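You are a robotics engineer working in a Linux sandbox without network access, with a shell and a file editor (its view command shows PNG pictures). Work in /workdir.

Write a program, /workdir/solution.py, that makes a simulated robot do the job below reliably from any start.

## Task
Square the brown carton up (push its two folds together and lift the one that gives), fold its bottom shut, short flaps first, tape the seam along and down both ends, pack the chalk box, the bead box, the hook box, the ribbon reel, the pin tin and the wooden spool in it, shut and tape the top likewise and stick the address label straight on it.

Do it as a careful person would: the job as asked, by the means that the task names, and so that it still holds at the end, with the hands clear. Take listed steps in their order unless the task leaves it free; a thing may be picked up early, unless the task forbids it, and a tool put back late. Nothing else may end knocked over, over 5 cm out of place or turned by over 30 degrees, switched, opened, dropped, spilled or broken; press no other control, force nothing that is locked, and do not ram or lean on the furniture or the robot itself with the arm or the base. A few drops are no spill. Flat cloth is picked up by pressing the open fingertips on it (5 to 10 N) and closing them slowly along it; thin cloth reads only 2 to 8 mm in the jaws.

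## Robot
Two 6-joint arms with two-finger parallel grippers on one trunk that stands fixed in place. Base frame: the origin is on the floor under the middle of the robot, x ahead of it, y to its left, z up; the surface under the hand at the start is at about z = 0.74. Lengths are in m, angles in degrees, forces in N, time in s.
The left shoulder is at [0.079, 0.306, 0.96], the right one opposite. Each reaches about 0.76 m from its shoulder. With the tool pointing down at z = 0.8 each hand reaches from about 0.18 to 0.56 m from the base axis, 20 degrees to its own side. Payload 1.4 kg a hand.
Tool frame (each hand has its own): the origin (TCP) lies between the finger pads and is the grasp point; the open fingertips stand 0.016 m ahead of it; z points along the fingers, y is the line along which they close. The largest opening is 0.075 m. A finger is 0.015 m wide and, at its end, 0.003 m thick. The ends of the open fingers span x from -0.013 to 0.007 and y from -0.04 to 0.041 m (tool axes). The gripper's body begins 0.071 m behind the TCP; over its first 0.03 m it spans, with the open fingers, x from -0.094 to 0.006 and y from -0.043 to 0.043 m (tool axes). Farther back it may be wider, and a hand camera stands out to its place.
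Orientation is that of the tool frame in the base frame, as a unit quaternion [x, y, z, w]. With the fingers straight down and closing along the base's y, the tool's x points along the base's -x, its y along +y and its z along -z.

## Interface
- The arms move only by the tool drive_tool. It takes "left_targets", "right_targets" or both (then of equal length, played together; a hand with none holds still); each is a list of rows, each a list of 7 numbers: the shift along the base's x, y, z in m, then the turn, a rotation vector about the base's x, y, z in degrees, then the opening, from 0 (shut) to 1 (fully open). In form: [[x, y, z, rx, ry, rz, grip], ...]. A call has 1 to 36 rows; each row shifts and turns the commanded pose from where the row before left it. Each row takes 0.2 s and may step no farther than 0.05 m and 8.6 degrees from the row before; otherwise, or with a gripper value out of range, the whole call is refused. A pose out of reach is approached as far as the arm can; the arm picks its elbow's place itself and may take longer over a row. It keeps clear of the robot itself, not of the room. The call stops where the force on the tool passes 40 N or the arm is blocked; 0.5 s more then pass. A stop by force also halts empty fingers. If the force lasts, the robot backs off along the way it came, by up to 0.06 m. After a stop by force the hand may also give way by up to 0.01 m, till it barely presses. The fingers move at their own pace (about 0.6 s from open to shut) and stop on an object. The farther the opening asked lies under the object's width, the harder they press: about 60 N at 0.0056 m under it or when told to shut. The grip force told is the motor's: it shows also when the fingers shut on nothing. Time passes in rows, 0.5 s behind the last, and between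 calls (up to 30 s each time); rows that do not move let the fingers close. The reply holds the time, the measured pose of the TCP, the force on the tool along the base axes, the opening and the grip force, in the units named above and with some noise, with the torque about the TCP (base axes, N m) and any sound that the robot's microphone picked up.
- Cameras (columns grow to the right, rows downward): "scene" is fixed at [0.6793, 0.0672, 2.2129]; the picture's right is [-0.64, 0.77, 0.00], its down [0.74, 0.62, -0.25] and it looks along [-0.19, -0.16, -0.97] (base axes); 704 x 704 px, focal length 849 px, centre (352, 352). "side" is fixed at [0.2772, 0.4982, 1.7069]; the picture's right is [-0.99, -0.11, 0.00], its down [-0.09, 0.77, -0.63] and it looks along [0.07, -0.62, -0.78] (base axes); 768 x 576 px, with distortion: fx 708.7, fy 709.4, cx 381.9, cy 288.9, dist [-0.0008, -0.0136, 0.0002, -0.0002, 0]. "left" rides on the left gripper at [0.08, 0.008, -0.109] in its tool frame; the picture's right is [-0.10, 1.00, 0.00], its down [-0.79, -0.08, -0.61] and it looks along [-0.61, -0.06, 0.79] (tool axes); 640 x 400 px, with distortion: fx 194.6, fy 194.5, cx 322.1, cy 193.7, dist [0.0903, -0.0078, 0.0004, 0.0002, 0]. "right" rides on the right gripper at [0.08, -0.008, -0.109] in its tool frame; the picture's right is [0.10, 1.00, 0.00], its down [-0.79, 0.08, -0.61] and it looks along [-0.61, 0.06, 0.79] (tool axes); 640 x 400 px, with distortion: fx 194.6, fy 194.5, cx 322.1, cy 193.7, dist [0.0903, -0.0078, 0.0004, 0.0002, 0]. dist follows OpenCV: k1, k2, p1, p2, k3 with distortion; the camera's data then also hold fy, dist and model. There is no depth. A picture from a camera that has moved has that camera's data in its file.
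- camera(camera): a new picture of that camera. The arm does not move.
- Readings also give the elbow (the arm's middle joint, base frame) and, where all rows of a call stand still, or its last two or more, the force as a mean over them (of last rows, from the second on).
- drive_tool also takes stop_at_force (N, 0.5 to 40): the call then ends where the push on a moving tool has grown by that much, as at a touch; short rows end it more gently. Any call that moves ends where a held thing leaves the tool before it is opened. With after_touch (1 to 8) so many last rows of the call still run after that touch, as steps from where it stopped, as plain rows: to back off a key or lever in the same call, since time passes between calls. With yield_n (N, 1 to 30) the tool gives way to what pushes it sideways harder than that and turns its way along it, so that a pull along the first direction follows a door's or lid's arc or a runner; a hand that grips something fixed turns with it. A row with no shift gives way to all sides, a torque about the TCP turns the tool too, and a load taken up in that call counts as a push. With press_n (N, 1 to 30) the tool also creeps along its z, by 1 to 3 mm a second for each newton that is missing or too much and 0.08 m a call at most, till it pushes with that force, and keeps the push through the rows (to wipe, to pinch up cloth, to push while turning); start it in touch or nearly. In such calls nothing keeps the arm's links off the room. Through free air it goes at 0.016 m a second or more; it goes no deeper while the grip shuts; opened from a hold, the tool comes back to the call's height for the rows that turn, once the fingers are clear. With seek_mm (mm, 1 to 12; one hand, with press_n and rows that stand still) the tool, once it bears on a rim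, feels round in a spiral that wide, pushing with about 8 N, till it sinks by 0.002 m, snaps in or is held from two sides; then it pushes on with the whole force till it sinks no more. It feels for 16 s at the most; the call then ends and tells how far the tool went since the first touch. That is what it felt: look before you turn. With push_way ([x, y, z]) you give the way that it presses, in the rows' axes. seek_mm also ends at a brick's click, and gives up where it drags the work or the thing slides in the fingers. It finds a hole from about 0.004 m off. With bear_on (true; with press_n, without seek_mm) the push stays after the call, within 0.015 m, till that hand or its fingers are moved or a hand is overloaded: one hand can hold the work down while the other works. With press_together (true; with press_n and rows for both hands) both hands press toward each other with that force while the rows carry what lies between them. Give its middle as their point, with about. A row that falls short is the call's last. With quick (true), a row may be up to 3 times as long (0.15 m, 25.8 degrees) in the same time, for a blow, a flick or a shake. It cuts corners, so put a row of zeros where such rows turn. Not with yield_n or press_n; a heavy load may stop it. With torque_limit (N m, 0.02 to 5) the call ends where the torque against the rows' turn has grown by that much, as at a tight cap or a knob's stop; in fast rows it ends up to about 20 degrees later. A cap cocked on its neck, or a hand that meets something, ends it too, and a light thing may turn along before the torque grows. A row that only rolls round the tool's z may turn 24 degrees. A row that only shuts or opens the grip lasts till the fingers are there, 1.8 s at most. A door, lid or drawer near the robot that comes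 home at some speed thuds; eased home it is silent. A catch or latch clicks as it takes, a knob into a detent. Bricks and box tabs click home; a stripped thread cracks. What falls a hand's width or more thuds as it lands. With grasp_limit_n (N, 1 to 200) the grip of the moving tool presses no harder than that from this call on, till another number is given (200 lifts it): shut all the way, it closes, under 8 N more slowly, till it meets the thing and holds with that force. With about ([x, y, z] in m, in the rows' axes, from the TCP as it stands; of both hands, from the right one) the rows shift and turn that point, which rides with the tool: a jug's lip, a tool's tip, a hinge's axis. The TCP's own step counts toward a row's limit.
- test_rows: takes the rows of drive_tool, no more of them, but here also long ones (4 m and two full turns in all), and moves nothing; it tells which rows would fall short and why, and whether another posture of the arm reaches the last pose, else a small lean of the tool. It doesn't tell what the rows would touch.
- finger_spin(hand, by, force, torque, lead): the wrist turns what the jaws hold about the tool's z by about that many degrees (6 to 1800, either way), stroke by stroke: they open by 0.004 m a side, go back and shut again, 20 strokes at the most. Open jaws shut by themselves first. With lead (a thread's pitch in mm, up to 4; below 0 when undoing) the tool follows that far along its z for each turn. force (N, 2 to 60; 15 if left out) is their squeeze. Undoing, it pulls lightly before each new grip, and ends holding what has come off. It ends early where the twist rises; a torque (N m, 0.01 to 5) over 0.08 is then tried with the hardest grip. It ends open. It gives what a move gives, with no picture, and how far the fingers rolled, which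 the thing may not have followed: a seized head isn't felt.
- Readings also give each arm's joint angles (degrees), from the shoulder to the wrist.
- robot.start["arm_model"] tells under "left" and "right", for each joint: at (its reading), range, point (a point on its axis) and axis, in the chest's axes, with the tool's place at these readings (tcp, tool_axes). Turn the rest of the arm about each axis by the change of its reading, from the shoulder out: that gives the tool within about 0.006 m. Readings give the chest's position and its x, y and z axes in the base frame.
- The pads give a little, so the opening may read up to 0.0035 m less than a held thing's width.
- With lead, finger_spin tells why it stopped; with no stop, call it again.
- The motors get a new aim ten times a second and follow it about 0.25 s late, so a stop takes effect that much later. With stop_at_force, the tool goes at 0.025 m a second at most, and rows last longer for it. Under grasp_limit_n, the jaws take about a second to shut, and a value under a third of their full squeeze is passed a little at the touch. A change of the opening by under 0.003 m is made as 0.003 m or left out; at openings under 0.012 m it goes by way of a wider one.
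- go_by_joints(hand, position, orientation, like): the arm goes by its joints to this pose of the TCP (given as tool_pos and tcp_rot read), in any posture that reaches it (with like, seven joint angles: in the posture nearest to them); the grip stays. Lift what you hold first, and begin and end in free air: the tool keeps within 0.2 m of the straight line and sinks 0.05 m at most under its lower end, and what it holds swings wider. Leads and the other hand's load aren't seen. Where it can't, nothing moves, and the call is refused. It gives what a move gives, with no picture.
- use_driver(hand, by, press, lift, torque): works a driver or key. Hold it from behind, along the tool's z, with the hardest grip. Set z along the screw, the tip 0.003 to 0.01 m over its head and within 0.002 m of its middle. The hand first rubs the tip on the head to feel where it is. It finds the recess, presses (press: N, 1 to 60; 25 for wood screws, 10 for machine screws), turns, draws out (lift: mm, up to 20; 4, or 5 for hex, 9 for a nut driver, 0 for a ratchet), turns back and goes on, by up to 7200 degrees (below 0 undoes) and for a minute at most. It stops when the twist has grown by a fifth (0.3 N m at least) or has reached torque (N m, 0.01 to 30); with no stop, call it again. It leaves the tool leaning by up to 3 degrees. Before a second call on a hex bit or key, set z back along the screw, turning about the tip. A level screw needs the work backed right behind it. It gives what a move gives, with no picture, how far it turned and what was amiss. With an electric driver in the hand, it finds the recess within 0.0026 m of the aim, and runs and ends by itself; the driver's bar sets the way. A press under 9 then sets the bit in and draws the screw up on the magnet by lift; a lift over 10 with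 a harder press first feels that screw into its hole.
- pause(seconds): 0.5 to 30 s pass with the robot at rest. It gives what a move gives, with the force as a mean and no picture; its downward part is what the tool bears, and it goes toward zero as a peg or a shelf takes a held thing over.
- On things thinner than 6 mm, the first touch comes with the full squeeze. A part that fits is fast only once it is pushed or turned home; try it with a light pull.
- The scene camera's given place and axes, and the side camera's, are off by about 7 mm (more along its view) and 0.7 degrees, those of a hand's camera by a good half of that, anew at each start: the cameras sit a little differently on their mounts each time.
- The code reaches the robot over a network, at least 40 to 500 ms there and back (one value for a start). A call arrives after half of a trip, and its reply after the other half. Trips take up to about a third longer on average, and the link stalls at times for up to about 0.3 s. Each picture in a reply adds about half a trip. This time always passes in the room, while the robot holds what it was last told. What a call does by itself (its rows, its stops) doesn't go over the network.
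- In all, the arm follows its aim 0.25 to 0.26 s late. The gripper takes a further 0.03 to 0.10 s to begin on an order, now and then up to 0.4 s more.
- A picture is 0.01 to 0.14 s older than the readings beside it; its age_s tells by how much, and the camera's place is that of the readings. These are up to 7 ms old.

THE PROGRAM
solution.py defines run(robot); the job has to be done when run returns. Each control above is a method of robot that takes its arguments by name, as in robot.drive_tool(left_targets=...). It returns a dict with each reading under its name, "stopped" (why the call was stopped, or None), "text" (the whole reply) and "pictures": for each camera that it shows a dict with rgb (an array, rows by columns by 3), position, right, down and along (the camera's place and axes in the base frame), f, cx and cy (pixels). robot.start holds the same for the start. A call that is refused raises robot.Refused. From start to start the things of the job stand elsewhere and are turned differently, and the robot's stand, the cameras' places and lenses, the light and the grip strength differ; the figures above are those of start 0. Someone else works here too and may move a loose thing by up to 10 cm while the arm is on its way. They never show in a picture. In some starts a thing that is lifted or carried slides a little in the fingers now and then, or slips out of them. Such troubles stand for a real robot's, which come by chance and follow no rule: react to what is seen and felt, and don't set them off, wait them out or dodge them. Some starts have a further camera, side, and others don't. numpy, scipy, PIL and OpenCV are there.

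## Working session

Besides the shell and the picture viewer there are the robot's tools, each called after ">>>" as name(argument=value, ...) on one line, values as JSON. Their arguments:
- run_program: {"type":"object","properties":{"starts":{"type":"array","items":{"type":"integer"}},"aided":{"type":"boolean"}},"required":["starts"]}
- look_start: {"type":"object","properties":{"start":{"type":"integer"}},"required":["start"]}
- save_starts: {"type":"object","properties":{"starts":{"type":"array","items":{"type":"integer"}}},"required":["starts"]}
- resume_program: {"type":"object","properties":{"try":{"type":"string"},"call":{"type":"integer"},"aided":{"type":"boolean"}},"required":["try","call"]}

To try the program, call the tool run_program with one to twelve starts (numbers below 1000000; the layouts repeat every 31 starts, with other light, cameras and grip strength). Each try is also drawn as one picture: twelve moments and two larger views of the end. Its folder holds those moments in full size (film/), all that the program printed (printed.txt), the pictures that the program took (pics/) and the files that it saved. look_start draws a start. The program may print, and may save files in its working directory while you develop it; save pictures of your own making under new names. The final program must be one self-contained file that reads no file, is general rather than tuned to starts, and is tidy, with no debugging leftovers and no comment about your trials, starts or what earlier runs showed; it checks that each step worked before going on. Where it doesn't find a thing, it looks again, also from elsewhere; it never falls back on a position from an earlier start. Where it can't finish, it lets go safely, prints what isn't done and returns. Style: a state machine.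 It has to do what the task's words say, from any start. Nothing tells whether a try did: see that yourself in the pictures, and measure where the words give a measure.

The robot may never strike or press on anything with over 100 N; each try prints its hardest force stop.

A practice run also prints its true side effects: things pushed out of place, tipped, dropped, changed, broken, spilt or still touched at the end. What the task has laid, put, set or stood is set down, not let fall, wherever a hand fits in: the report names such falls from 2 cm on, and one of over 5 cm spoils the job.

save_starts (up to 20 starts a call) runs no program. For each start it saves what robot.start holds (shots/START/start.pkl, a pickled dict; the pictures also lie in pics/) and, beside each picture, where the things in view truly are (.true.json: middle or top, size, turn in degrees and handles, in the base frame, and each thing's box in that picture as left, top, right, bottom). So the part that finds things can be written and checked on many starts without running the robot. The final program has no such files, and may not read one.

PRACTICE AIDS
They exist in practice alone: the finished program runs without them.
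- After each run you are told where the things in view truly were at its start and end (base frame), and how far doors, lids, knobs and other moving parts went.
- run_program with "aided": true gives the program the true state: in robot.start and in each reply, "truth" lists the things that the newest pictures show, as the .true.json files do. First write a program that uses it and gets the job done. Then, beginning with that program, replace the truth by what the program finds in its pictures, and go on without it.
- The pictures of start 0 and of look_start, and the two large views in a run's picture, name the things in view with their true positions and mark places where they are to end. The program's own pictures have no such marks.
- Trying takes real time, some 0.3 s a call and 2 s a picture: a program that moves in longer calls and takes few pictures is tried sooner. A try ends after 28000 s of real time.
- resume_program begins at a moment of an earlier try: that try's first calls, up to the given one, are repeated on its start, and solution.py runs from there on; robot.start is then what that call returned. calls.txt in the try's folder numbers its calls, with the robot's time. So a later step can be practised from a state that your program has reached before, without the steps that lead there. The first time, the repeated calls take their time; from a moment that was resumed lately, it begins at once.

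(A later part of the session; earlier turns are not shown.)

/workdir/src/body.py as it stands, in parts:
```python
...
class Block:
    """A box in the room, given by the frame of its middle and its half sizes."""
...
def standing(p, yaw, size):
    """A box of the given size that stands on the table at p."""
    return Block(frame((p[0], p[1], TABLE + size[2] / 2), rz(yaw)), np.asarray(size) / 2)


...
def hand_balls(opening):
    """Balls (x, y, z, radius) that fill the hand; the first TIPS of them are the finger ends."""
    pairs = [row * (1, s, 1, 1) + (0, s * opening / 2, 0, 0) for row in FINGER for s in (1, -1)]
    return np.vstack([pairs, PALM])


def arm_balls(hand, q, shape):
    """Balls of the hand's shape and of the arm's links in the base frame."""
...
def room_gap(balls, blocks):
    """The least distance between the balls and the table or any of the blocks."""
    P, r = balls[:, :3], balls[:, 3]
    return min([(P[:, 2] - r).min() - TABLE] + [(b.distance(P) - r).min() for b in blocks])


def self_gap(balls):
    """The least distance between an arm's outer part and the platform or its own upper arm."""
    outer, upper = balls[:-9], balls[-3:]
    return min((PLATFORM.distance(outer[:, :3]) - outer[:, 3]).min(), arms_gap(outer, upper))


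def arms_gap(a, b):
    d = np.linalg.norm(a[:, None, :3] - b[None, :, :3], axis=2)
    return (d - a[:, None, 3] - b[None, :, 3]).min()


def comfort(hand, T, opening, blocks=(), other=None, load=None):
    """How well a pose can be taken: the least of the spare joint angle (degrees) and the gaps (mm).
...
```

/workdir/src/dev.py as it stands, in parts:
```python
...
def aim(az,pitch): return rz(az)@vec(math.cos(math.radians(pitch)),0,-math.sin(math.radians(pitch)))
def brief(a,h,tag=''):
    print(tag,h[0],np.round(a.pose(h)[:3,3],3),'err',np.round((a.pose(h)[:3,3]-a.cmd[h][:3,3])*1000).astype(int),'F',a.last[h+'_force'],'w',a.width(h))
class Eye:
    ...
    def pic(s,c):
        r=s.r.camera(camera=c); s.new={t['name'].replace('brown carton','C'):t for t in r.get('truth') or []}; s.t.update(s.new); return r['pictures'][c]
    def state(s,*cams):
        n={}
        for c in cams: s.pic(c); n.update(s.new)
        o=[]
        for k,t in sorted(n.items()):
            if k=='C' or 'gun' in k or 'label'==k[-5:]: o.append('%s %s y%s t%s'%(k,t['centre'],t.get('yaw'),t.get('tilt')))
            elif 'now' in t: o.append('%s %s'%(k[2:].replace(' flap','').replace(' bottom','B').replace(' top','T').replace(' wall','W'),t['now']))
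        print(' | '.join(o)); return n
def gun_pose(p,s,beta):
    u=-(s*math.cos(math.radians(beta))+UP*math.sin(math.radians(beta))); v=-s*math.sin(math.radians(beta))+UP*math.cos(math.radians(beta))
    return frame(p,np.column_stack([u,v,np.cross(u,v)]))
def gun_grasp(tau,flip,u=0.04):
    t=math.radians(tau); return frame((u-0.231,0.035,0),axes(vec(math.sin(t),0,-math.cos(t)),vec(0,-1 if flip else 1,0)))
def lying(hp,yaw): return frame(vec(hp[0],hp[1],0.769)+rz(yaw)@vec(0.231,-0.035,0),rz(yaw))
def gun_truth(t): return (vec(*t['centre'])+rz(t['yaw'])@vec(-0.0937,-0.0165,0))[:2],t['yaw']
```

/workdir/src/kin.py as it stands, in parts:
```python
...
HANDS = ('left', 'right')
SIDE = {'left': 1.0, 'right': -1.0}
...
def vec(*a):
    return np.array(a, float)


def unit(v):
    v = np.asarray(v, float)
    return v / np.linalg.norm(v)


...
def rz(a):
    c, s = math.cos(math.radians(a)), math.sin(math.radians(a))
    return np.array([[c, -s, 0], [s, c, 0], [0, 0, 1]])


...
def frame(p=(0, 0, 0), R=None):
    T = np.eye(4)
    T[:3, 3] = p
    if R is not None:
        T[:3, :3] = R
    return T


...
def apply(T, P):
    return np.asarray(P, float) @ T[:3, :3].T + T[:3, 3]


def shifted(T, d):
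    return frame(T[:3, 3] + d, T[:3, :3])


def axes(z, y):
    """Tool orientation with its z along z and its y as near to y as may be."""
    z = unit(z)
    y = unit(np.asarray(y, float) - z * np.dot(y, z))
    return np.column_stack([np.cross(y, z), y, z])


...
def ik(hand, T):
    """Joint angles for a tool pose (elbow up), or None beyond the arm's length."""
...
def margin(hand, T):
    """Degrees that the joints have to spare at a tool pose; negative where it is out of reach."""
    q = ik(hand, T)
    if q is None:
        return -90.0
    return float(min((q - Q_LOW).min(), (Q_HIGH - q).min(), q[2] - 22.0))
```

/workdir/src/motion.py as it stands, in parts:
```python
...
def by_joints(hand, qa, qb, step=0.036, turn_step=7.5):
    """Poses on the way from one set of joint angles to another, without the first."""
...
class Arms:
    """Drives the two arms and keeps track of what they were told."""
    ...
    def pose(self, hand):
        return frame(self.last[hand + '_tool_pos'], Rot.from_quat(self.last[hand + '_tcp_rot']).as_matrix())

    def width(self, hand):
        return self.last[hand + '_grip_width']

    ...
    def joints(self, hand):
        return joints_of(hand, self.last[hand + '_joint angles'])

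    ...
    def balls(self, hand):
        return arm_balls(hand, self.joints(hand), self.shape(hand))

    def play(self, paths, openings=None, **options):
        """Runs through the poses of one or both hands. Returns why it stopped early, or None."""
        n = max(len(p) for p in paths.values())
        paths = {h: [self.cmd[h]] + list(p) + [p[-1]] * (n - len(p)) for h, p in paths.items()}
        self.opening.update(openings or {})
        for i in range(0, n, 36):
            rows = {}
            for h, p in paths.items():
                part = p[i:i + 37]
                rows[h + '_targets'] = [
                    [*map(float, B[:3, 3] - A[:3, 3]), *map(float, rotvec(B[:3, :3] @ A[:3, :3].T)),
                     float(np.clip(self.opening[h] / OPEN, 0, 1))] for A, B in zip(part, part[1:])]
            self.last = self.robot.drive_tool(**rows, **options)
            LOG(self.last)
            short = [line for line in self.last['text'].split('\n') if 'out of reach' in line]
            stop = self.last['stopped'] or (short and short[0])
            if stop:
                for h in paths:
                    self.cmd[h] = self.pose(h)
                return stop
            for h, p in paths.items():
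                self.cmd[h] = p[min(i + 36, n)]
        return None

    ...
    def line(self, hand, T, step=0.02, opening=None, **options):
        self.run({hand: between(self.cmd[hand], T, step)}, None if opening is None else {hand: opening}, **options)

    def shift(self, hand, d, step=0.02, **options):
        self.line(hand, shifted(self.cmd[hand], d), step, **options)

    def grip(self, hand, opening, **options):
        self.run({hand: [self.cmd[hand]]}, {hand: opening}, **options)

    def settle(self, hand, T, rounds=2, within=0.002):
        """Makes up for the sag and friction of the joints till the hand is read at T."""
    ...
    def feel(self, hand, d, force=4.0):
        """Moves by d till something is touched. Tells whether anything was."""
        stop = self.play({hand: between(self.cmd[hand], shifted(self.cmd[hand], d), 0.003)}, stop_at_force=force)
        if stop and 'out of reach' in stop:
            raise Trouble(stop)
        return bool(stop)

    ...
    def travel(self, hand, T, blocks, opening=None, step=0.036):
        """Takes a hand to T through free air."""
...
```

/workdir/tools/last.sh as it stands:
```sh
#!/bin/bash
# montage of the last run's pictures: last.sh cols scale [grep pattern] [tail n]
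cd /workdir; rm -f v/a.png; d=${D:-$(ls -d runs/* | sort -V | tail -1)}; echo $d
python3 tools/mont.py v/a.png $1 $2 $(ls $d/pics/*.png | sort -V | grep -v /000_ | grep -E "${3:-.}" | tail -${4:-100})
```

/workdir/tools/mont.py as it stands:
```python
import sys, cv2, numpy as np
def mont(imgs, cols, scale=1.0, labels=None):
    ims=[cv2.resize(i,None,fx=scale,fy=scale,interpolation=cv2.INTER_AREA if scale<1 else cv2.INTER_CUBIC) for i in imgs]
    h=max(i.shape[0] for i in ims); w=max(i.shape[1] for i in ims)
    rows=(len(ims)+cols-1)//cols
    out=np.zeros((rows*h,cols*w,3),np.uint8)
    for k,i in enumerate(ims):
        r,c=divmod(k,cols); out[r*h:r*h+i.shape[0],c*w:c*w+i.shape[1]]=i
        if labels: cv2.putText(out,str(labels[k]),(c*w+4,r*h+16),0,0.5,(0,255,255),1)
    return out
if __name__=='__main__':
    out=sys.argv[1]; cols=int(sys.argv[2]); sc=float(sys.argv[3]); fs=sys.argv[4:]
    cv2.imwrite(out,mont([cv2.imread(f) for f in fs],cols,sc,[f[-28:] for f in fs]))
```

View /workdir/v/a.png

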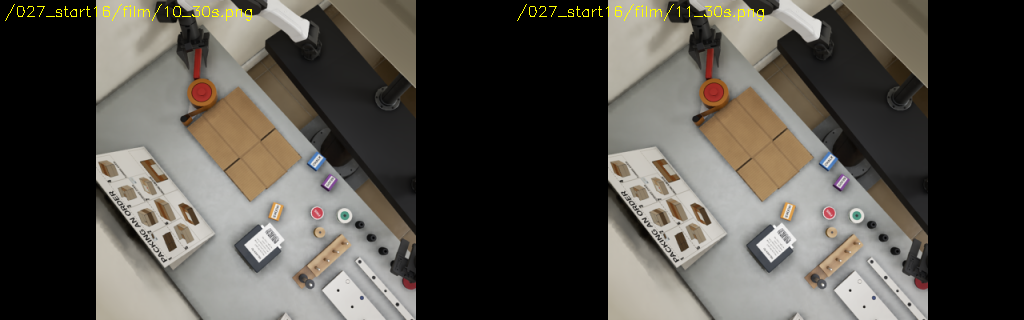

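View /workdir/v/b.png

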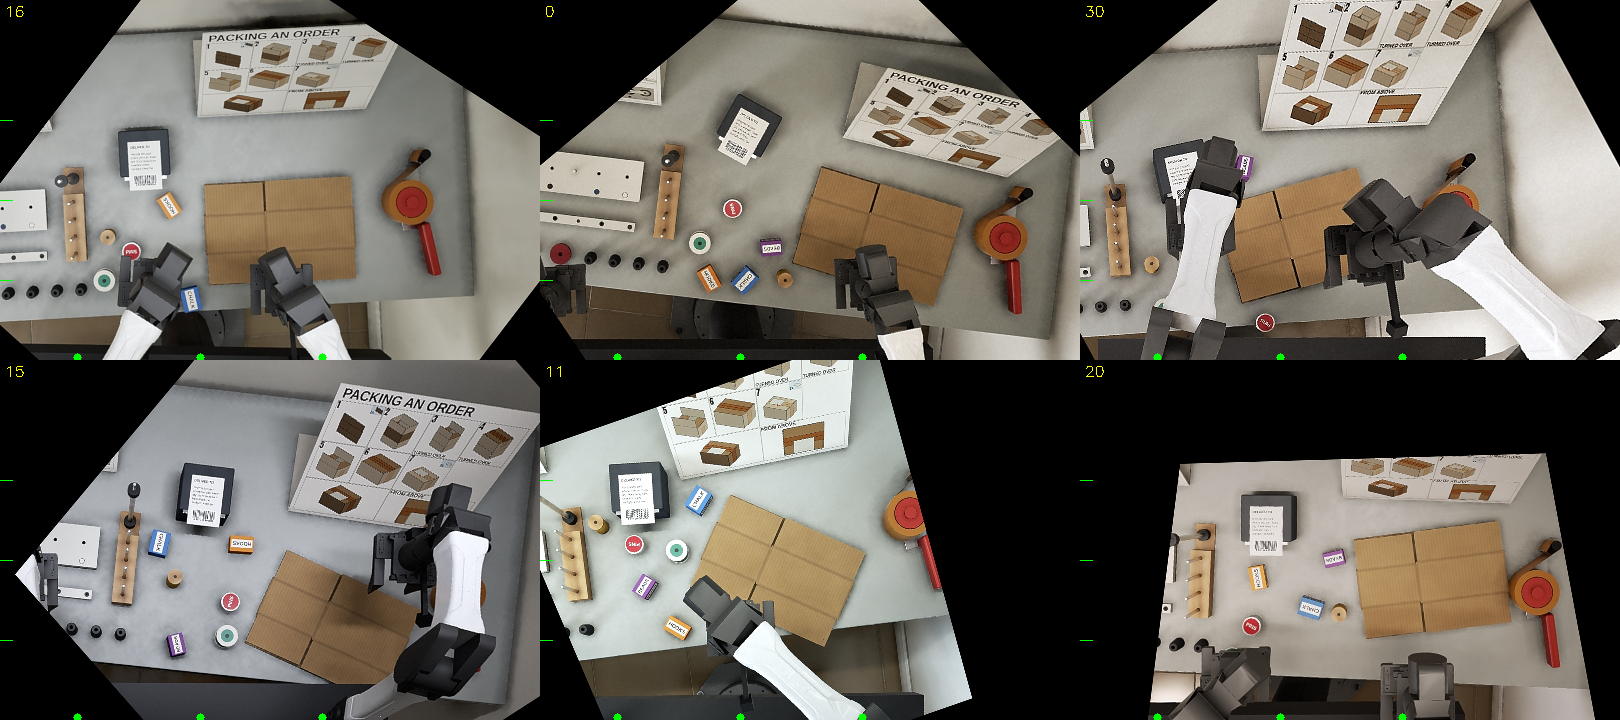

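```bash
cd /workdir
cat >> src/dev.py <<'E'
WALL16=Block(frame((0.4,-0.655-0.5,1),rz(4)),(2,0.5,1))
E
cat > solution.py <<'E'
import sys; sys.path.insert(0,'/workdir/src')
from dev import *
def run(robot):
    a=Arms(robot); eye=Eye(robot); h='right'; a.opening[h]=0
    G2=lying((0.37,-0.49),55); T2=G2@gun_grasp(20,0,0.05)
    a.line(h,shifted(T2,0.035*UP))
    a.line(h,shifted(T2,0.005*UP),0.005); brief(a,h,'down')
    a.grip(h,0.06); a.shift(h,-0.09*T2[:3,2]); eye.state('right')
    G3=lying(*gun_truth(eye.t['red tape gun'])); T=G3@gun_grasp(25,1,0.04)
    a.travel(h,shifted(T,-0.09*T[:3,2]),[standing(G3[:3,3],0,(0.5,0.5,0.05)),WALL16]); eye.state('right')
    a.line(h,T); a.settle(h,T); brief(a,h); eye.pic(h)
    a.grip(h,0); brief(a,h,'grip')
    a.shift(h,0.08*UP,0.01); brief(a,h,'up'); eye.state('right','side'); print(eye.t.get('red tape gun'))
    s=rz(94)@vec(1,0,0)
    W=gun_pose(vec(0.47,-0.33,0.82),s,70)@gun_grasp(25,1,0.04); print(margin(h,W),ik(h,W))
    a.run({h:by_joints(h,a.joints(h),ik(h,shifted(W,0.05*UP)),0.02,5)})
    a.line(h,W); brief(a,h)
    L=frame((0.47,-0.14,0.84),axes(aim(-90,25),(1,0,0))); print(comfort('left',L,0.075))
    a.travel('left',L,[standing((0.4,0.1),0,(0.5,0.3,0.08))])
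    eye.state('left','right','side','scene'); print(eye.t.get('red tape gun'))
E
echo
```

```text
(no output)
```

>>> resume_program(try="027_start16", call=13, aided=true)

```text
start 16: the program ran to its end; ended at 56 s after 22 calls; force stops 0; side effects: np gun is still touched; picture: runs/028_start16/film.png
truly, at the start (base frame, m): brown carton middle [0.431, -0.122, 0.742], turned -86.0 degrees; chalk box middle [0.266, 0.022, 0.752], turned -166.0 degrees; brown carton inside top [0.387, -0.125, 0.818], turned -86.0 degrees; bead box middle [0.279, 0.111, 0.757], turned 15.0 degrees; hook box middle [0.496, 0.079, 0.75], turned 34.0 degrees; ribbon reel middle [0.31, 0.235, 0.754], turned 18.0 degrees; pin tin middle [0.382, 0.17, 0.753], turned -86.0 degrees; wooden spool middle [0.418, 0.228, 0.76], turned -174.0 degrees; address label middle [0.594, 0.14, 0.815], turned -86.0 degrees; brown carton left bottom flap middle [0.344, -0.093, 0.748], turned to 0.0 degrees (shut 90.0, open 0.0); brown carton front bottom flap middle [0.343, -0.128, 0.742], turned to 0.0 degrees (shut 90.0, open 0.0); spool rod middle [0.377, 0.305, 0.794], turned -86.0 degrees; brown carton left wall middle [0.429, -0.087, 0.748], turned to 2.0 degrees (shut 90.0, open 0.0); brown carton back bottom flap middle [0.353, -0.278, 0.751], turned to 0.0 degrees (shut 90.0, open 0.0); cone holder middle [0.284, 0.294, 0.757], turned -86.0 degrees; spool rod middle [0.418, 0.308, 0.794], turned -86.0 degrees
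truly, at the end (base frame, m): brown carton middle [0.431, -0.122, 0.742], turned -86.0 degrees; chalk box middle [0.266, 0.022, 0.752], turned -166.0 degrees; brown carton inside top [0.387, -0.125, 0.818], turned -86.0 degrees; bead box middle [0.279, 0.111, 0.757], turned 15.0 degrees; hook box middle [0.496, 0.079, 0.75], turned 34.0 degrees; ribbon reel middle [0.31, 0.235, 0.754], turned 18.0 degrees; pin tin middle [0.382, 0.17, 0.753], turned -86.0 degrees; wooden spool middle [0.418, 0.228, 0.76], turned -174.0 degrees; address label middle [0.594, 0.14, 0.815], turned -86.0 degrees; red tape gun middle [0.464, -0.322, 0.956], turned -101.0 degrees; brown carton front top flap middle [0.52, -0.116, 0.742], turned to 0.0 degrees (shut 90.0, open 0.0); brown carton left top flap middle [0.514, -0.081, 0.748], turned to -0.0 degrees (shut 90.0, open 0.0); brown carton left wall middle [0.429, -0.087, 0.748], turned to 2.0 degrees (shut 90.0, open 0.0); brown carton back top flap middle [0.531, -0.265, 0.751], turned to 0.0 degrees (shut 90.0, open 0.0); brown carton back wall middle [0.442, -0.272, 0.751], turned to 178.0 degrees (shut 90.0, open 0.0); brown carton front bottom flap middle [0.343, -0.128, 0.742], turned to 0.0 degrees (shut 90.0, open 0.0)
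truly, parts that move: brown carton left bottom flap turns from 90 (shut) to 0 (open) degrees: 0 at the start, 0 to 0 on the way, 0 at the end; brown carton front bottom flap turns from 90 (shut) to 0 (open) degrees: 0 at the start, 0 to 0 on the way, 0 at the end; brown carton left wall turns from 90 (shut) to 0 (open) degrees: 2 at the start, 2 to 2 on the way, 2 at the end; brown carton back bottom flap turns from 90 (shut) to 0 (open) degrees: 0 at the start, 0 to 0 on the way, 0 at the end; brown carton back wall turns from 90 (shut) to 0 (open) degrees: 178 at the start, 178 to 178 on the way, 178 at the end; brown carton left top flap turns from 90 (shut) to 0 (open) degrees: 0 at the start, 0 to 0 on the way, -0 at the end; brown carton back top flap turns from 90 (shut) to 0 (open) degrees: 0 at the start, 0 to 0 on the way, 0 at the end; brown carton right wall turns from 90 (shut) to 0 (open) degrees: 2 at the start, 2 to 2 on the way, 2 at the end
down r [ 0.4   -0.448  0.778] err [1 1 4] F [-1.3, 0.4, -3.5] w 0.0218
C [0.431, -0.122, 0.746] y-86.0 t2 | backB 0.0 | backT 0.0 | backW 178.0 | rightB 0.0 | rightT 0.0 | rightW 2.0 | address label [0.594, 0.14, 0.815] y-86.0 t0 | red tape gun [0.412, -0.394, 0.776] y55.0 t2
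C [0.431, -0.122, 0.746] y-86.0 t2 | backB 0.0 | backT 0.0 | backW 178.0 | rightB 0.0 | rightT 0.0 | address label [0.594, 0.14, 0.815] y-86.0 t0 | red tape gun [0.412, -0.394, 0.776] y55.0 t2
 r [ 0.396 -0.446  0.77 ] err [3 4 5] F [-0.4, 0.2, 1.4] w 0.06
grip r [ 0.397 -0.446  0.77 ] err [5 4 5] F [1.8, -2.0, 0.4] w 0.0218
up r [ 0.394 -0.451  0.84 ] err [ 2  0 -5] F [1.3, -0.3, -5.0] w 0.0218
C [0.431, -0.122, 0.742] y-86.0 t0 | backB 0.0 | backT 0.0 | backW 178.0 | rightT 0.0 | address label [0.594, 0.14, 0.815] y-86.0 t0 | red tape gun [0.408, -0.401, 0.843] y56.0 t2
{'name': 'red tape gun', 'centre': [0.408, -0.401, 0.843], 'size': [0.307, 0.125, 0.058], 'yaw': 56.0, 'tilt': 2, 'foot_top_z': [0.812, 0.874], 'handles': [[0.37, -0.489, 0.842]]}
42.49161612645034 [  6.41440734 -11.78898131 132.50838387  -6.89581373 -10.52098096
 -17.27078476]
 r [ 0.462 -0.291  1.001] err [ -5   6 -10] F [1.7, -0.1, -3.7] w 0.0218
41.55386628875202
C [0.431, -0.122, 0.742] y-86.0 t0 | backT 0.0 | backW 178.0 | frontB 0.0 | frontT 0.0 | leftT -0.0 | leftW 2.0 | address label [0.594, 0.14, 0.815] y-86.0 t0 | red tape gun [0.464, -0.322, 0.956] y-101.0 t83
{'name': 'red tape gun', 'centre': [0.464, -0.322, 0.956], 'size': [0.307, 0.125, 0.058], 'yaw': -101.0, 'tilt': 83, 'foot_top_z': [0.788, 1.123], 'handles': [[0.468, -0.274, 1.038]]}
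```

```bash
cd /workdir; tools/last.sh 3 0.8 . 6
```

```text
runs/028_start16
```

View /workdir/v/a.png

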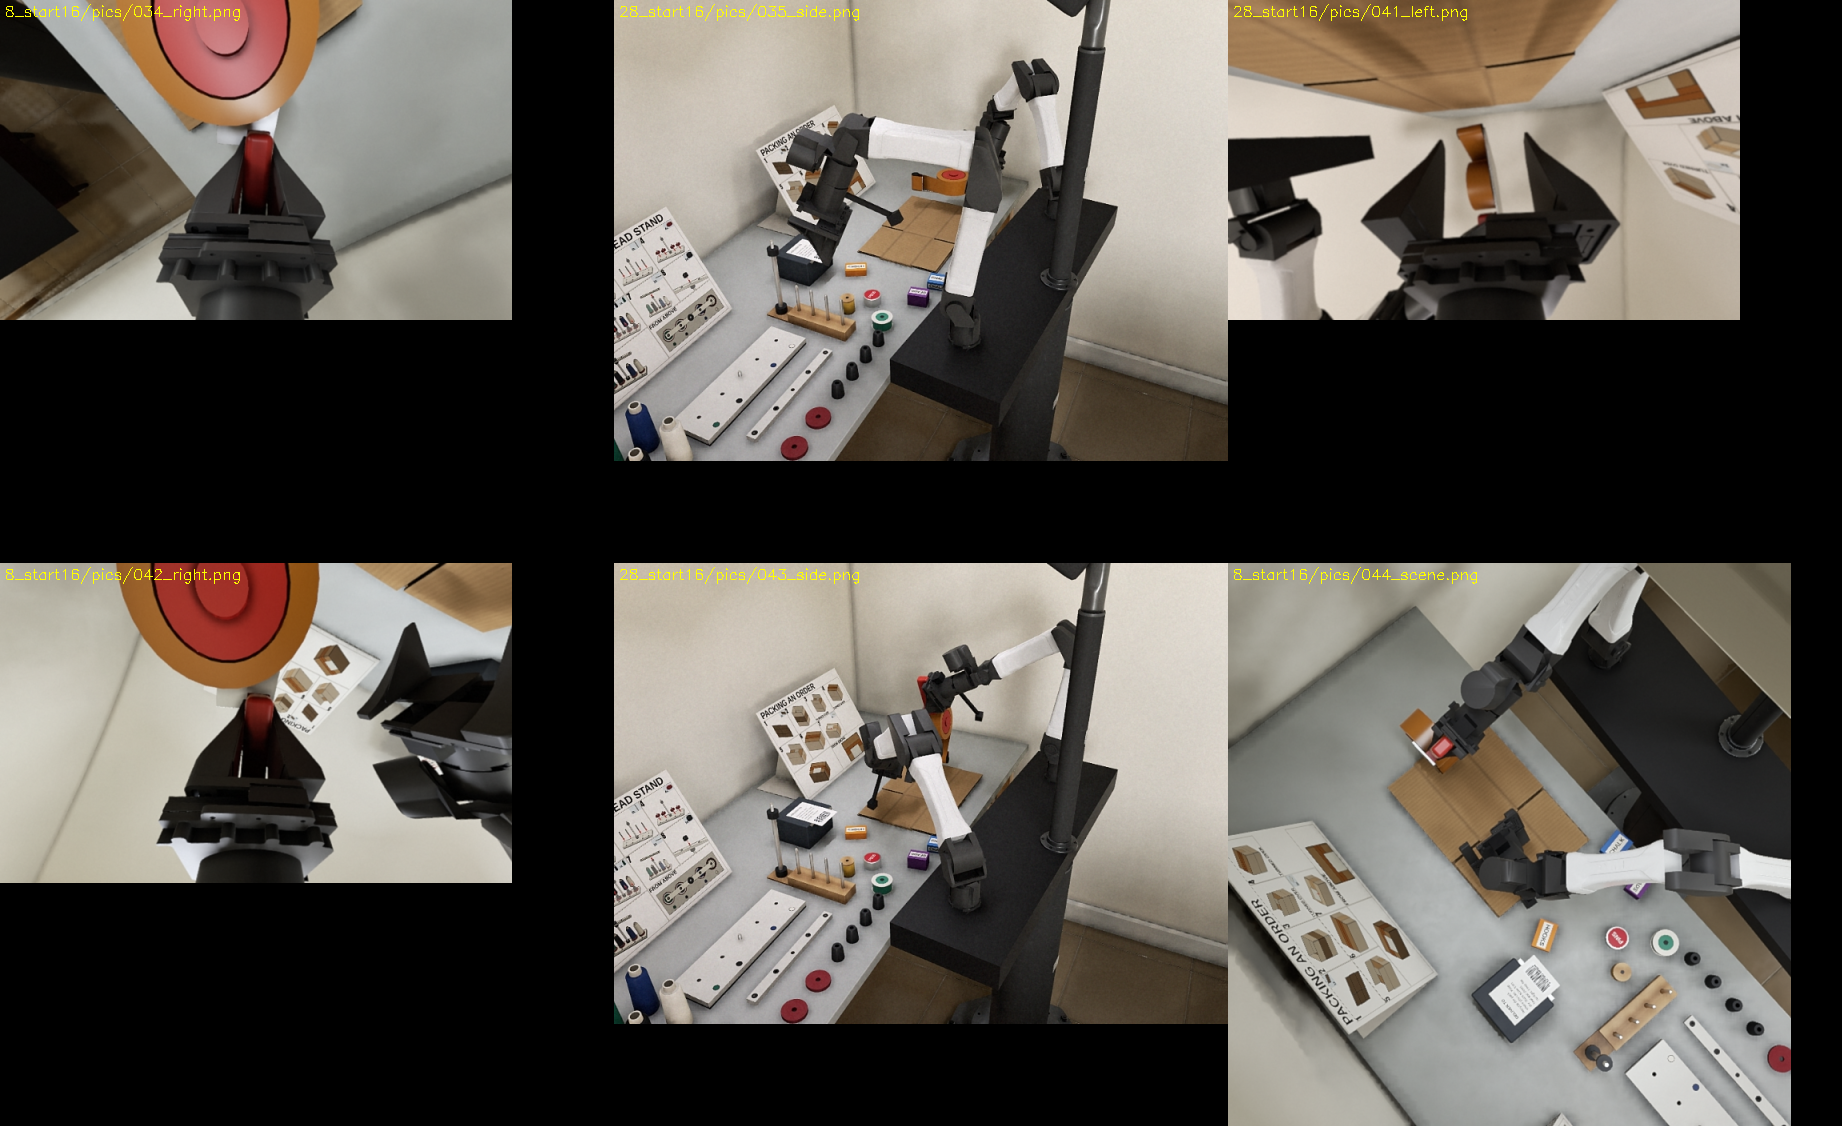

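```bash
cd /workdir
tail -3 runs/028_start16/calls.txt
cat > solution.py <<'E'
import sys; sys.path.insert(0,'/workdir/src')
from dev import *
def run(robot):
    a=Arms(robot); eye=Eye(robot); h='right'; a.opening[h]=0
    s=rz(94)@vec(1,0,0)
    a.line('left',frame((0.52,-0.09,0.80),axes(aim(-105,35),(1,0,0))))
    W=gun_pose(vec(0.45,-0.35,0.80),s,70)@gun_grasp(25,1,0.04)
    a.line(h,W)
    print(a.feel(h,-0.06*UP,5)); brief(a,h,'touch'); eye.state('left')
    a.shift(h,-0.012*UP,0.004); brief(a,h,'press'); 
    for i in range(3):
        a.shift(h,0.04*s,0.006); brief(a,h,'drag'); print(a.last['text'].split('\n')[-1][:200]); eye.state('left'); 
    a.shift(h,0.05*UP,0.006); brief(a,h,'lift'); print(a.last['text'].split('\n')[-1][:200]); eye.state('left','scene','side')
E
echo
```

```text
33 55.2 s camera
34 55.6 s camera
35 56.0 s camera
```

>>> resume_program(try="028_start16", call=31, aided=true)

```text
start 16: the program crashed; ended at 58 s after 2 calls; force stops 0; side effects: np gun is still touched; picture: runs/029_start16/film.png
truly, at the start (base frame, m): brown carton middle [0.431, -0.122, 0.742], turned -86.0 degrees; chalk box middle [0.266, 0.022, 0.752], turned -166.0 degrees; brown carton inside top [0.387, -0.125, 0.818], turned -86.0 degrees; bead box middle [0.279, 0.111, 0.757], turned 15.0 degrees; hook box middle [0.496, 0.079, 0.75], turned 34.0 degrees; ribbon reel middle [0.31, 0.235, 0.754], turned 18.0 degrees; pin tin middle [0.382, 0.17, 0.753], turned -86.0 degrees; wooden spool middle [0.418, 0.228, 0.76], turned -174.0 degrees; address label middle [0.594, 0.14, 0.815], turned -86.0 degrees; brown carton left bottom flap middle [0.344, -0.093, 0.748], turned to 0.0 degrees (shut 90.0, open 0.0); brown carton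 front bottom flap middle [0.343, -0.128, 0.742], turned to 0.0 degrees (shut 90.0, open 0.0); spool rod middle [0.377, 0.305, 0.794], turned -86.0 degrees; brown carton left wall middle [0.429, -0.087, 0.748], turned to 2.0 degrees (shut 90.0, open 0.0); brown carton back bottom flap middle [0.353, -0.278, 0.751], turned to 0.0 degrees (shut 90.0, open 0.0); cone holder middle [0.284, 0.294, 0.757], turned -86.0 degrees; spool rod middle [0.418, 0.308, 0.794], turned -86.0 degrees
truly, at the end (base frame, m): brown carton middle [0.431, -0.122, 0.742], turned -86.0 degrees; chalk box middle [0.266, 0.022, 0.752], turned -166.0 degrees; brown carton inside top [0.387, -0.125, 0.818], turned -86.0 degrees; bead box middle [0.279, 0.111, 0.757], turned 15.0 degrees; hook box middle [0.496, 0.079, 0.75], turned 34.0 degrees; ribbon reel middle [0.31, 0.235, 0.754], turned 18.0 degrees; pin tin middle [0.382, 0.17, 0.753], turned -86.0 degrees; wooden spool middle [0.418, 0.228, 0.76], turned -174.0 degrees; address label middle [0.594, 0.14, 0.815], turned -86.0 degrees; brown carton left top flap middle [0.514, -0.081, 0.748], turned to -0.0 degrees (shut 90.0, open 0.0); brown carton front top flap middle [0.52, -0.116, 0.742], turned to 0.0 degrees (shut 90.0, open 0.0); red tape gun middle [0.464, -0.322, 0.956], turned -101.0 degrees; brown carton left wall middle [0.429, -0.087, 0.748], turned to 2.0 degrees (shut 90.0, open 0.0); brown carton left bottom flap middle [0.344, -0.093, 0.748], turned to -0.0 degrees (shut 90.0, open 0.0); brown carton front bottom flap middle [0.343, -0.128, 0.742], turned to 0.0 degrees (shut 90.0, open 0.0); brown carton back top flap middle [0.531, -0.265, 0.751], turned to 0.0 degrees (shut 90.0, open 0.0)
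truly, parts that move: brown carton left bottom flap turns from 90 (shut) to 0 (open) degrees: 0 at the start, 0 to 0 on the way, -0 at the end; brown carton front bottom flap turns from 90 (shut) to 0 (open) degrees: 0 at the start, 0 to 0 on the way, 0 at the end; brown carton left wall turns from 90 (shut) to 0 (open) degrees: 2 at the start, 2 to 2 on the way, 2 at the end; brown carton back bottom flap turns from 90 (shut) to 0 (open) degrees: 0 at the start, 0 to 0 on the way, 0 at the end; brown carton right wall turns from 90 (shut) to 0 (open) degrees: 2 at the start, 2 to 2 on the way, 2 at the end; brown carton right bottom flap turns from 90 (shut) to 0 (open) degrees: -0 at the start, -0 to -0 on the way, 0 at the end; brown carton back wall turns from 90 (shut) to 0 (open) degrees: 178 at the start, 178 to 178 on the way, 178 at the end; brown carton back top flap turns from 90 (shut) to 0 (open) degrees: 0 at the start, 0 to 0 on the way, 0 at the end
Traceback (most recent call last):
  File "solution.py", line 6, in run
    a.line('left',frame((0.52,-0.09,0.80),axes(aim(-105,35),(1,0,0))))
    ~~~~~~^^^^^^^^^^^^^^^^^^^^^^^^^^^^^^^^^^^^^^^^^^^^^^^^^^^^^^^^^^^^
  File "/workdir/src/motion.py", line 97, in line
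    self.run({hand: between(self.cmd[hand], T, step)}, None if opening is None else {hand: opening}, **options)
    ~~~~~~~~^^^^^^^^^^^^^^^^^^^^^^^^^^^^^^^^^^^^^^^^^^^^^^^^^^^^^^^^^^^^^^^^^^^^^^^^^^^^^^^^^^^^^^^^^^^^^^^^^^^
  File "/workdir/src/motion.py", line 94, in run
    raise Trouble(stop)
motion.Trouble: left hand out of reach, approached as far as the arm can: row 5 (row 5: the arm is stretched; short by 0.011 m and 2.0 degrees)
```

```bash
cd /workdir; cat > tools/crop.py <<'E'
# crop.py out cols scale l,t,r,b files...
import sys,cv2,numpy as np
sys.path.insert(0,'/workdir/tools')
from mont import mont
out,cols,sc,box=sys.argv[1],int(sys.argv[2]),float(sys.argv[3]),list(map(int,sys.argv[4].split(',')))
ims=[cv2.resize(cv2.imread(f)[box[1]:box[3],box[0]:box[2]],None,fx=sc,fy=sc,interpolation=cv2.INTER_CUBIC) for f in sys.argv[5:]]
cv2.imwrite(out,mont(ims,cols,1,[f.split('/')[-1][:-4] for f in sys.argv[5:]]))
E
cat > tools/lc.sh <<'E'
#!/bin/bash
# cropped montage of the last run's pictures: lc.sh cols scale box [grep pattern] [tail n]
cd /workdir; o=${O:-v/a.png}; rm -f $o; d=${D:-$(ls -d runs/* | sort -V | tail -1)}; echo $d
python3 tools/crop.py $o $1 $2 $3 $(ls $d/pics/*.png | sort -V | grep -v /000_ | grep -E "${4:-.}" | tail -${5:-100})
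E
chmod +x tools/lc.sh; tools/lc.sh 5 1.5 220,20,420,280 left 5; O=v/b.png tools/lc.sh 2 1.5 0,0,700,400 'scene|side' 2
```

```text
runs/029_start16
runs/029_start16ls: cannot access 'runs/029_start16/pics/*.png': No such file or directory
Traceback (most recent call last):
  File "/workdir/tools/crop.py", line 7, in <module>
    cv2.imwrite(out,mont(ims,cols,1,[f.split('/')[-1][:-4] for f in sys.argv[5:]]))
                    ~~~~^^^^^^^^^^^^^^^^^^^^^^^^^^^^^^^^^^^^^^^^^^^^^^^^^^^^^^^^^^
  File "/workdir/tools/mont.py", line 4, in mont
    h=max(i.shape[0] for i in ims); w=max(i.shape[1] for i in ims)
ValueError: max() iterable argument is empty
ls: cannot access 'runs/029_start16/pics/*.png': No such file or directory
Traceback (most recent call last):
  File "/workdir/tools/crop.py", line 7, in <module>
    cv2.imwrite(out,mont(ims,cols,1,[f.split('/')[-1][:-4] for f in sys.argv[5:]]))
                    ~~~~^^^^^^^^^^^^^^^^^^^^^^^^^^^^^^^^^^^^^^^^^^^^^^^^^^^^^^^^^^
  File "/workdir/tools/mont.py", line 4, in mont
    h=max(i.shape[0] for i in ims); w=max(i.shape[1] for i in ims)
ValueError: max() iterable argument is empty
```

View /workdir/v/a.png

```text
The path /workdir/v/a.png does not exist. Please provide a valid path.
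```

```bash
cd /workdir; cat > tools/dry.py <<'E'
# dry.py RUN [n-th reply from the end]: runs solution.py on an ideal fake robot starting from the poses in RUN/log.txt
import sys,re,os,runpy,json,glob
sys.path.insert(0,'/workdir/src')
from kin import *
from body import *
txt=open(glob.glob('/workdir/runs/%s*/log.txt'%sys.argv[1])[0]).read()
k=-int(sys.argv[2]) if len(sys.argv)>2 else -1
def get(key): return json.loads(re.findall(r'^%s: (.*)$'%key,txt,re.M)[k])
class Fake:
    class Refused(Exception): pass
    def __init__(s):
        s.T={h:frame(get(h+'_tool_pos'),Rot.from_quat(get(h+'_tcp_rot')).as_matrix()) for h in HANDS}
        s.w={h:get(h+'_grip_width') for h in HANDS}; s.n=0; s.t=0; s.start=s.reply()
    def reply(s):
        r={'stopped':None,'text':'','time_s':s.t,'pictures':{}}
        for h in HANDS:
            q=ik(h,s.T[h]); g=-SIDE[h]
            r.update({h+'_tool_pos':list(s.T[h][:3,3]),h+'_tcp_rot':list(Rot.from_matrix(s.T[h][:3,:3]).as_quat()),h+'_grip_width':round(s.w[h],4),h+'_force':[0,0,0],h+'_torque':[0,0,0],h+'_grasp_force':0,
                h+'_joint angles':[g*q[0],q[1],0,q[2],q[3],90-g*q[4],g*q[5]]})
        return r
    def pause(s,seconds): return s.reply()
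    def camera(s,camera): return {'pictures':{camera:None},'truth':[]}
    def drive_tool(s,**kw):
        s.n+=1; worst=99; n=max(len(kw.get(h+'_targets',[])) for h in HANDS); s.t+=0.2*n+0.7
        if 'stop_at_force' in kw: n=(n+1)//2
        for i in range(n):
            for h in HANDS:
                if h+'_targets' not in kw: continue
                r=kw[h+'_targets'][i]
                assert np.linalg.norm(r[:3])<=0.05 and np.linalg.norm(r[3:6])<=8.6,('row too long',r)
                s.T[h]=frame(s.T[h][:3,3]+r[:3],Rot.from_rotvec(np.radians(r[3:6])).as_matrix()@s.T[h][:3,:3]); s.w[h]=r[6]*0.075
                m=margin(h,s.T[h]); assert m>0,('margin',s.n,h,m,ik(h,s.T[h]))
            b={h:arm_balls(h,ik(h,s.T[h]),hand_balls(s.w[h])) for h in HANDS}
            worst=min(worst,*[margin(h,s.T[h]) for h in HANDS],1000*arms_gap(*b.values()),*[1000*self_gap(x) for x in b.values()])
        if worst<8: print('DRY: call',s.n,'tight',round(worst),file=sys.stderr)
        r=s.reply()
        if 'stop_at_force' in kw: r['stopped']='touch'
        return r
os.chdir('/workdir/v'); sys.stdout=open('/dev/null','w')
f=Fake(); runpy.run_path('/workdir/solution.py')['run'](f); print('DRY ok',f.n,'calls',round(f.t),'s',file=sys.stderr)
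E
sed -i "s/frame((0.52,-0.09,0.80),axes(aim(-105,35),(1,0,0)))/frame((0.49,-0.07,0.81),axes(aim(-95,30),(1,0,0)))/" solution.py; python3 tools/dry.py 028 2>&1 | tail -3
```

```text
DRY ok 8 calls 17 s
```

>>> resume_program(try="028_start16", call=31, aided=true)

```text
start 16: the program ran to its end; ended at 76 s after 16 calls; force stops 0; side effects: np gun is still touched; picture: runs/030_start16/film.png
truly, at the start (base frame, m): brown carton middle [0.431, -0.122, 0.742], turned -86.0 degrees; chalk box middle [0.266, 0.022, 0.752], turned -166.0 degrees; brown carton inside top [0.387, -0.125, 0.818], turned -86.0 degrees; bead box middle [0.279, 0.111, 0.757], turned 15.0 degrees; hook box middle [0.496, 0.079, 0.75], turned 34.0 degrees; ribbon reel middle [0.31, 0.235, 0.754], turned 18.0 degrees; pin tin middle [0.382, 0.17, 0.753], turned -86.0 degrees; wooden spool middle [0.418, 0.228, 0.76], turned -174.0 degrees; address label middle [0.594, 0.14, 0.815], turned -86.0 degrees; brown carton left bottom flap middle [0.344, -0.093, 0.748], turned to 0.0 degrees (shut 90.0, open 0.0); brown carton front bottom flap middle [0.343, -0.128, 0.742], turned to 0.0 degrees (shut 90.0, open 0.0); spool rod middle [0.377, 0.305, 0.794], turned -86.0 degrees; brown carton left wall middle [0.429, -0.087, 0.748], turned to 2.0 degrees (shut 90.0, open 0.0); brown carton back bottom flap middle [0.353, -0.278, 0.751], turned to 0.0 degrees (shut 90.0, open 0.0); cone holder middle [0.284, 0.294, 0.757], turned -86.0 degrees; spool rod middle [0.418, 0.308, 0.794], turned -86.0 degrees
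truly, at the end (base frame, m): brown carton middle [0.431, -0.122, 0.742], turned -86.0 degrees; chalk box middle [0.266, 0.022, 0.752], turned -166.0 degrees; brown carton inside top [0.387, -0.125, 0.818], turned -86.0 degrees; bead box middle [0.279, 0.111, 0.757], turned 15.0 degrees; hook box middle [0.496, 0.079, 0.75], turned 34.0 degrees; ribbon reel middle [0.31, 0.235, 0.754], turned 18.0 degrees; pin tin middle [0.382, 0.17, 0.753], turned -86.0 degrees; wooden spool middle [0.418, 0.228, 0.76], turned -174.0 degrees; address label middle [0.594, 0.14, 0.815], turned -86.0 degrees; brown carton left top flap middle [0.514, -0.081, 0.748], turned to -0.0 degrees (shut 90.0, open 0.0); red tape gun middle [0.444, -0.233, 0.937], turned -94.0 degrees; brown carton front top flap middle [0.52, -0.116, 0.742], turned to 0.0 degrees (shut 90.0, open 0.0); brown carton left wall middle [0.429, -0.087, 0.748], turned to 2.0 degrees (shut 90.0, open 0.0); brown carton left bottom flap middle [0.344, -0.093, 0.748], turned to -0.0 degrees (shut 90.0, open 0.0); brown carton front bottom flap middle [0.343, -0.128, 0.742], turned to 0.0 degrees (shut 90.0, open 0.0); brown carton back top flap middle [0.531, -0.265, 0.751], turned to 0.0 degrees (shut 90.0, open 0.0)
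truly, parts that move: brown carton left bottom flap turns from 90 (shut) to 0 (open) degrees: 0 at the start, 0 to 0 on the way, -0 at the end; brown carton front bottom flap turns from 90 (shut) to 0 (open) degrees: 0 at the start, 0 to 0 on the way, 0 at the end; brown carton left wall turns from 90 (shut) to 0 (open) degrees: 2 at the start, 2 to 2 on the way, 2 at the end; brown carton back bottom flap turns from 90 (shut) to 0 (open) degrees: 0 at the start, 0 to 0 on the way, 0 at the end; brown carton front top flap turns from 90 (shut) to 0 (open) degrees: 0 at the start, 0 to 0 on the way, 0 at the end; brown carton left top flap turns from 90 (shut) to 0 (open) degrees: -0 at the start, -0 to -0 on the way, -0 at the end; brown carton back top flap turns from 90 (shut) to 0 (open) degrees: 0 at the start, 0 to 0 on the way, 0 at the end; brown carton back wall turns from 90 (shut) to 0 (open) degrees: 178 at the start, 178 to 178 on the way, 178 at the end
True
touch r [ 0.454 -0.317  0.956] err [0 0 0] F [0.6, 0.6, -0.1] w 0.0218
C [0.431, -0.122, 0.746] y-86.0 t2 | backW 178.0 | frontB 0.0 | frontT 0.0 | leftB -0.0 | leftT -0.0 | leftW 2.0 | address label [0.594, 0.14, 0.815] y-86.0 t0 | red tape gun [0.46, -0.347, 0.911] y-87.0 t89
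press r [ 0.458 -0.317  0.954] err [ 4 -1 10] F [0.1, -0.2, 4.3] w 0.0218
drag r [ 0.455 -0.282  0.953] err [ 4 -6  9] F [0.3, -1.1, 2.4] w 0.0218
chest axes: [[1.0, 0.0, 0.0], [0.0, 1.0, 0.0], [0.0, 0.0, 1.0]]
C [0.431, -0.122, 0.746] y-86.0 t2 | backW 178.0 | frontB 0.0 | frontT 0.0 | leftB -0.0 | leftT -0.0 | leftW 2.0 | address label [0.594, 0.14, 0.815] y-86.0 t0 | red tape gun [0.463, -0.318, 0.911] y-84.0 t90
drag r [ 0.452 -0.242  0.953] err [ 3 -6  9] F [-2.0, -2.1, 2.0] w 0.0218
chest axes: [[1.0, 0.0, 0.0], [0.0, 1.0, 0.0], [0.0, 0.0, 1.0]]
C [0.431, -0.122, 0.746] y-86.0 t2 | backW 178.0 | frontB 0.0 | frontT 0.0 | leftB -0.0 | leftT -0.0 | leftW 2.0 | address label [0.594, 0.14, 0.815] y-86.0 t0 | red tape gun [0.46, -0.28, 0.912] y-84.0 t90
drag r [ 0.449 -0.202  0.953] err [ 3 -6  9] F [0.0, -2.1, 2.5] w 0.0218
chest axes: [[1.0, 0.0, 0.0], [0.0, 1.0, 0.0], [0.0, 0.0, 1.0]]
C [0.431, -0.122, 0.746] y-86.0 t2 | backW 178.0 | frontB 0.0 | frontT 0.0 | leftB -0.0 | leftT -0.0 | leftW 2.0 | address label [0.594, 0.14, 0.815] y-86.0 t0 | red tape gun [0.458, -0.242, 0.913] y-84.0 t90
lift r [ 0.44  -0.197  0.981] err [ -6   0 -13] F [0.8, -0.3, -4.9] w 0.0218
chest axes: [[1.0, 0.0, -0.0001], [0.0, 1.0, 0.0], [0.0001, 0.0, 1.0]]
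C [0.431, -0.122, 0.742] y-86.0 t0 | backT 0.0 | frontB 0.0 | frontT 0.0 | leftB -0.0 | leftT -0.0 | leftW 2.0 | address label [0.594, 0.14, 0.815] y-86.0 t0 | red tape gun [0.444, -0.233, 0.937] y-94.0 t86
```

```bash
cd /workdir; tools/lc.sh 5 1.5 220,20,420,280 left 5; O=v/b.png tools/lc.sh 2 1.2 0,0,600,400 'scene|side' 2
```

```text
runs/030_start16
runs/030_start16
```

View /workdir/v/a.png

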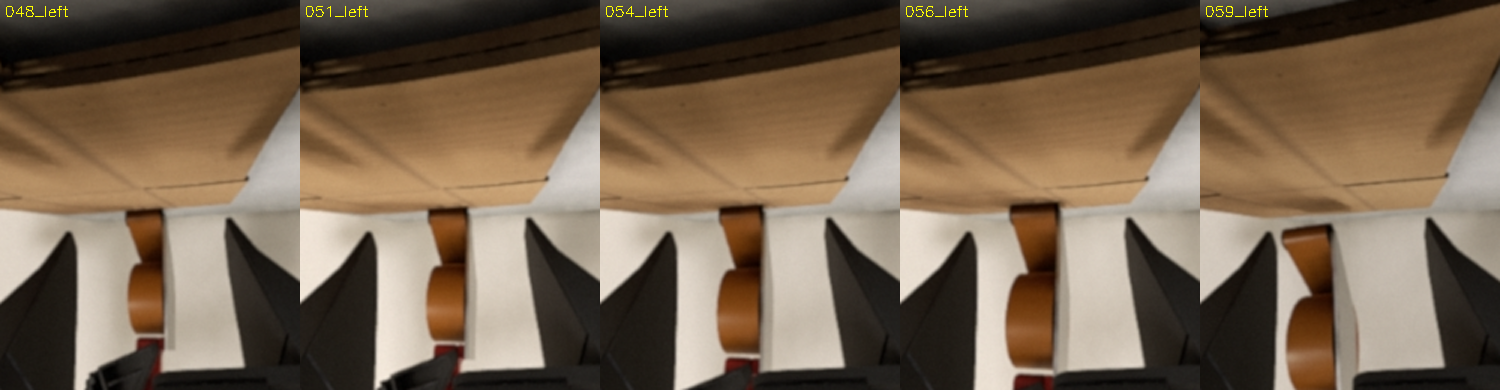

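View /workdir/v/b.png

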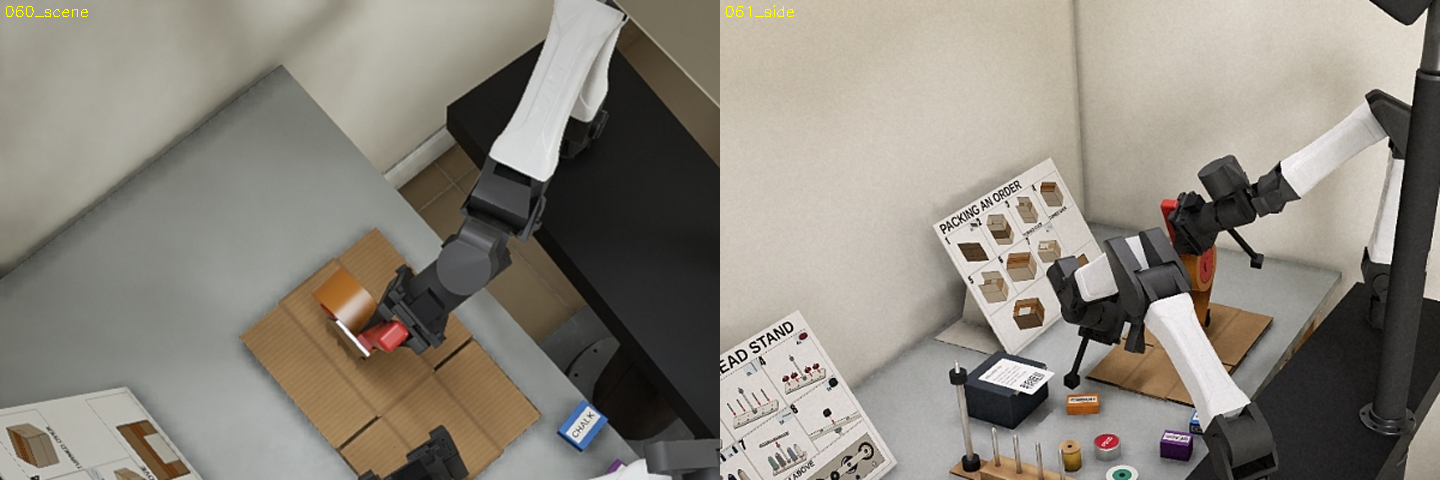

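```bash
cd /workdir; cat > solution.py <<'E'
import sys; sys.path.insert(0,'/workdir/src')
from dev import *
from dev0 import look
def run(robot):
    a=Arms(robot); eye=Eye(robot); h='right'; a.opening[h]=0
    s=rz(125)@vec(1,0,0); p=vec(0.42,-0.08,0.87)
    L=frame((0.42,0.2,0.95),axes(aim(-90,25),(1,0,0))); a.line('left',L)
    for az,beta,off in ((150,60,vec(0,0.09,0)),(150,60,vec(0.0,0.07,-0.05)),(90,60,vec(0,0.09,-0.03)),(90,110,vec(0,0.08,-0.05))):
        W=gun_pose(p,rz(az)@vec(1,0,0),beta)@gun_grasp(25,1,0.04)
        a.run({h:by_joints(h,a.joints(h),ik(h,W),0.03,6)})
        best=None
        for pitch in range(-30,40,10):
          for azl in (-70,-90,-110):
            for roll in (-90,-60,60,90):
              R=axes(aim(azl,pitch),(1,0,0))@rz(roll); T=frame(p+off-R@vec(0.08,0.008,-0.109),R)
              d=R.T@unit(-off)
              if d@vec(-0.61,-0.06,0.79)<0.65: continue
              bl=[Block(gun_pose(p,rz(az)@vec(1,0,0),beta)@frame((-0.135,0.05,0)),(0.155,0.065,0.03))]
              c=min(comfort('left',T,0.075,bl,a.balls(h)),1000*room_gap(np.column_stack([apply(T,hand_balls(0.075)[:,:3]),hand_balls(0.075)[:,3]]),bl))
              if best is None or c>best[0]: best=(c,T)
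        print(best[0],file=sys.stderr)
        if best[0]<5: continue
        a.travel('left',best[1],bl); eye.pic('left'); a.travel('left',L,bl)
E
python3 tools/dry.py 030 2>&1 | tail -8; ls runs/00*/pics | head -60
```

```text
14.066363310920195
9.406413558231135
25.633414478910225
28.832490377870496
DRY ok 13 calls 60 s
runs/003_start3/pics:
000_left.json
000_left.png
000_right.json
000_right.png
000_scene.json
000_scene.png
000_side.json
000_side.png

runs/004_start3/pics:
000_left.json
000_left.png
000_right.json
000_right.png
000_scene.json
000_scene.png
000_side.json
000_side.png
004_right.json
004_right.png
007_scene.json
007_scene.png
008_side.json
008_side.png

runs/005_start3/pics:
000_left.json
000_left.png
000_right.json
000_right.png
000_scene.json
000_scene.png
000_side.json
000_side.png
005_right.json
005_right.png
006_scene.json
006_scene.png

runs/006_start3/pics:
000_left.json
000_left.png
000_right.json
000_right.png
000_scene.json
000_scene.png
000_side.json
000_side.png
005_right.json
005_right.png
010_right.json
010_right.png
015_right.json
015_right.png
020_right.json
020_right.png
024_right.json
024_right.png
029_right.json
```

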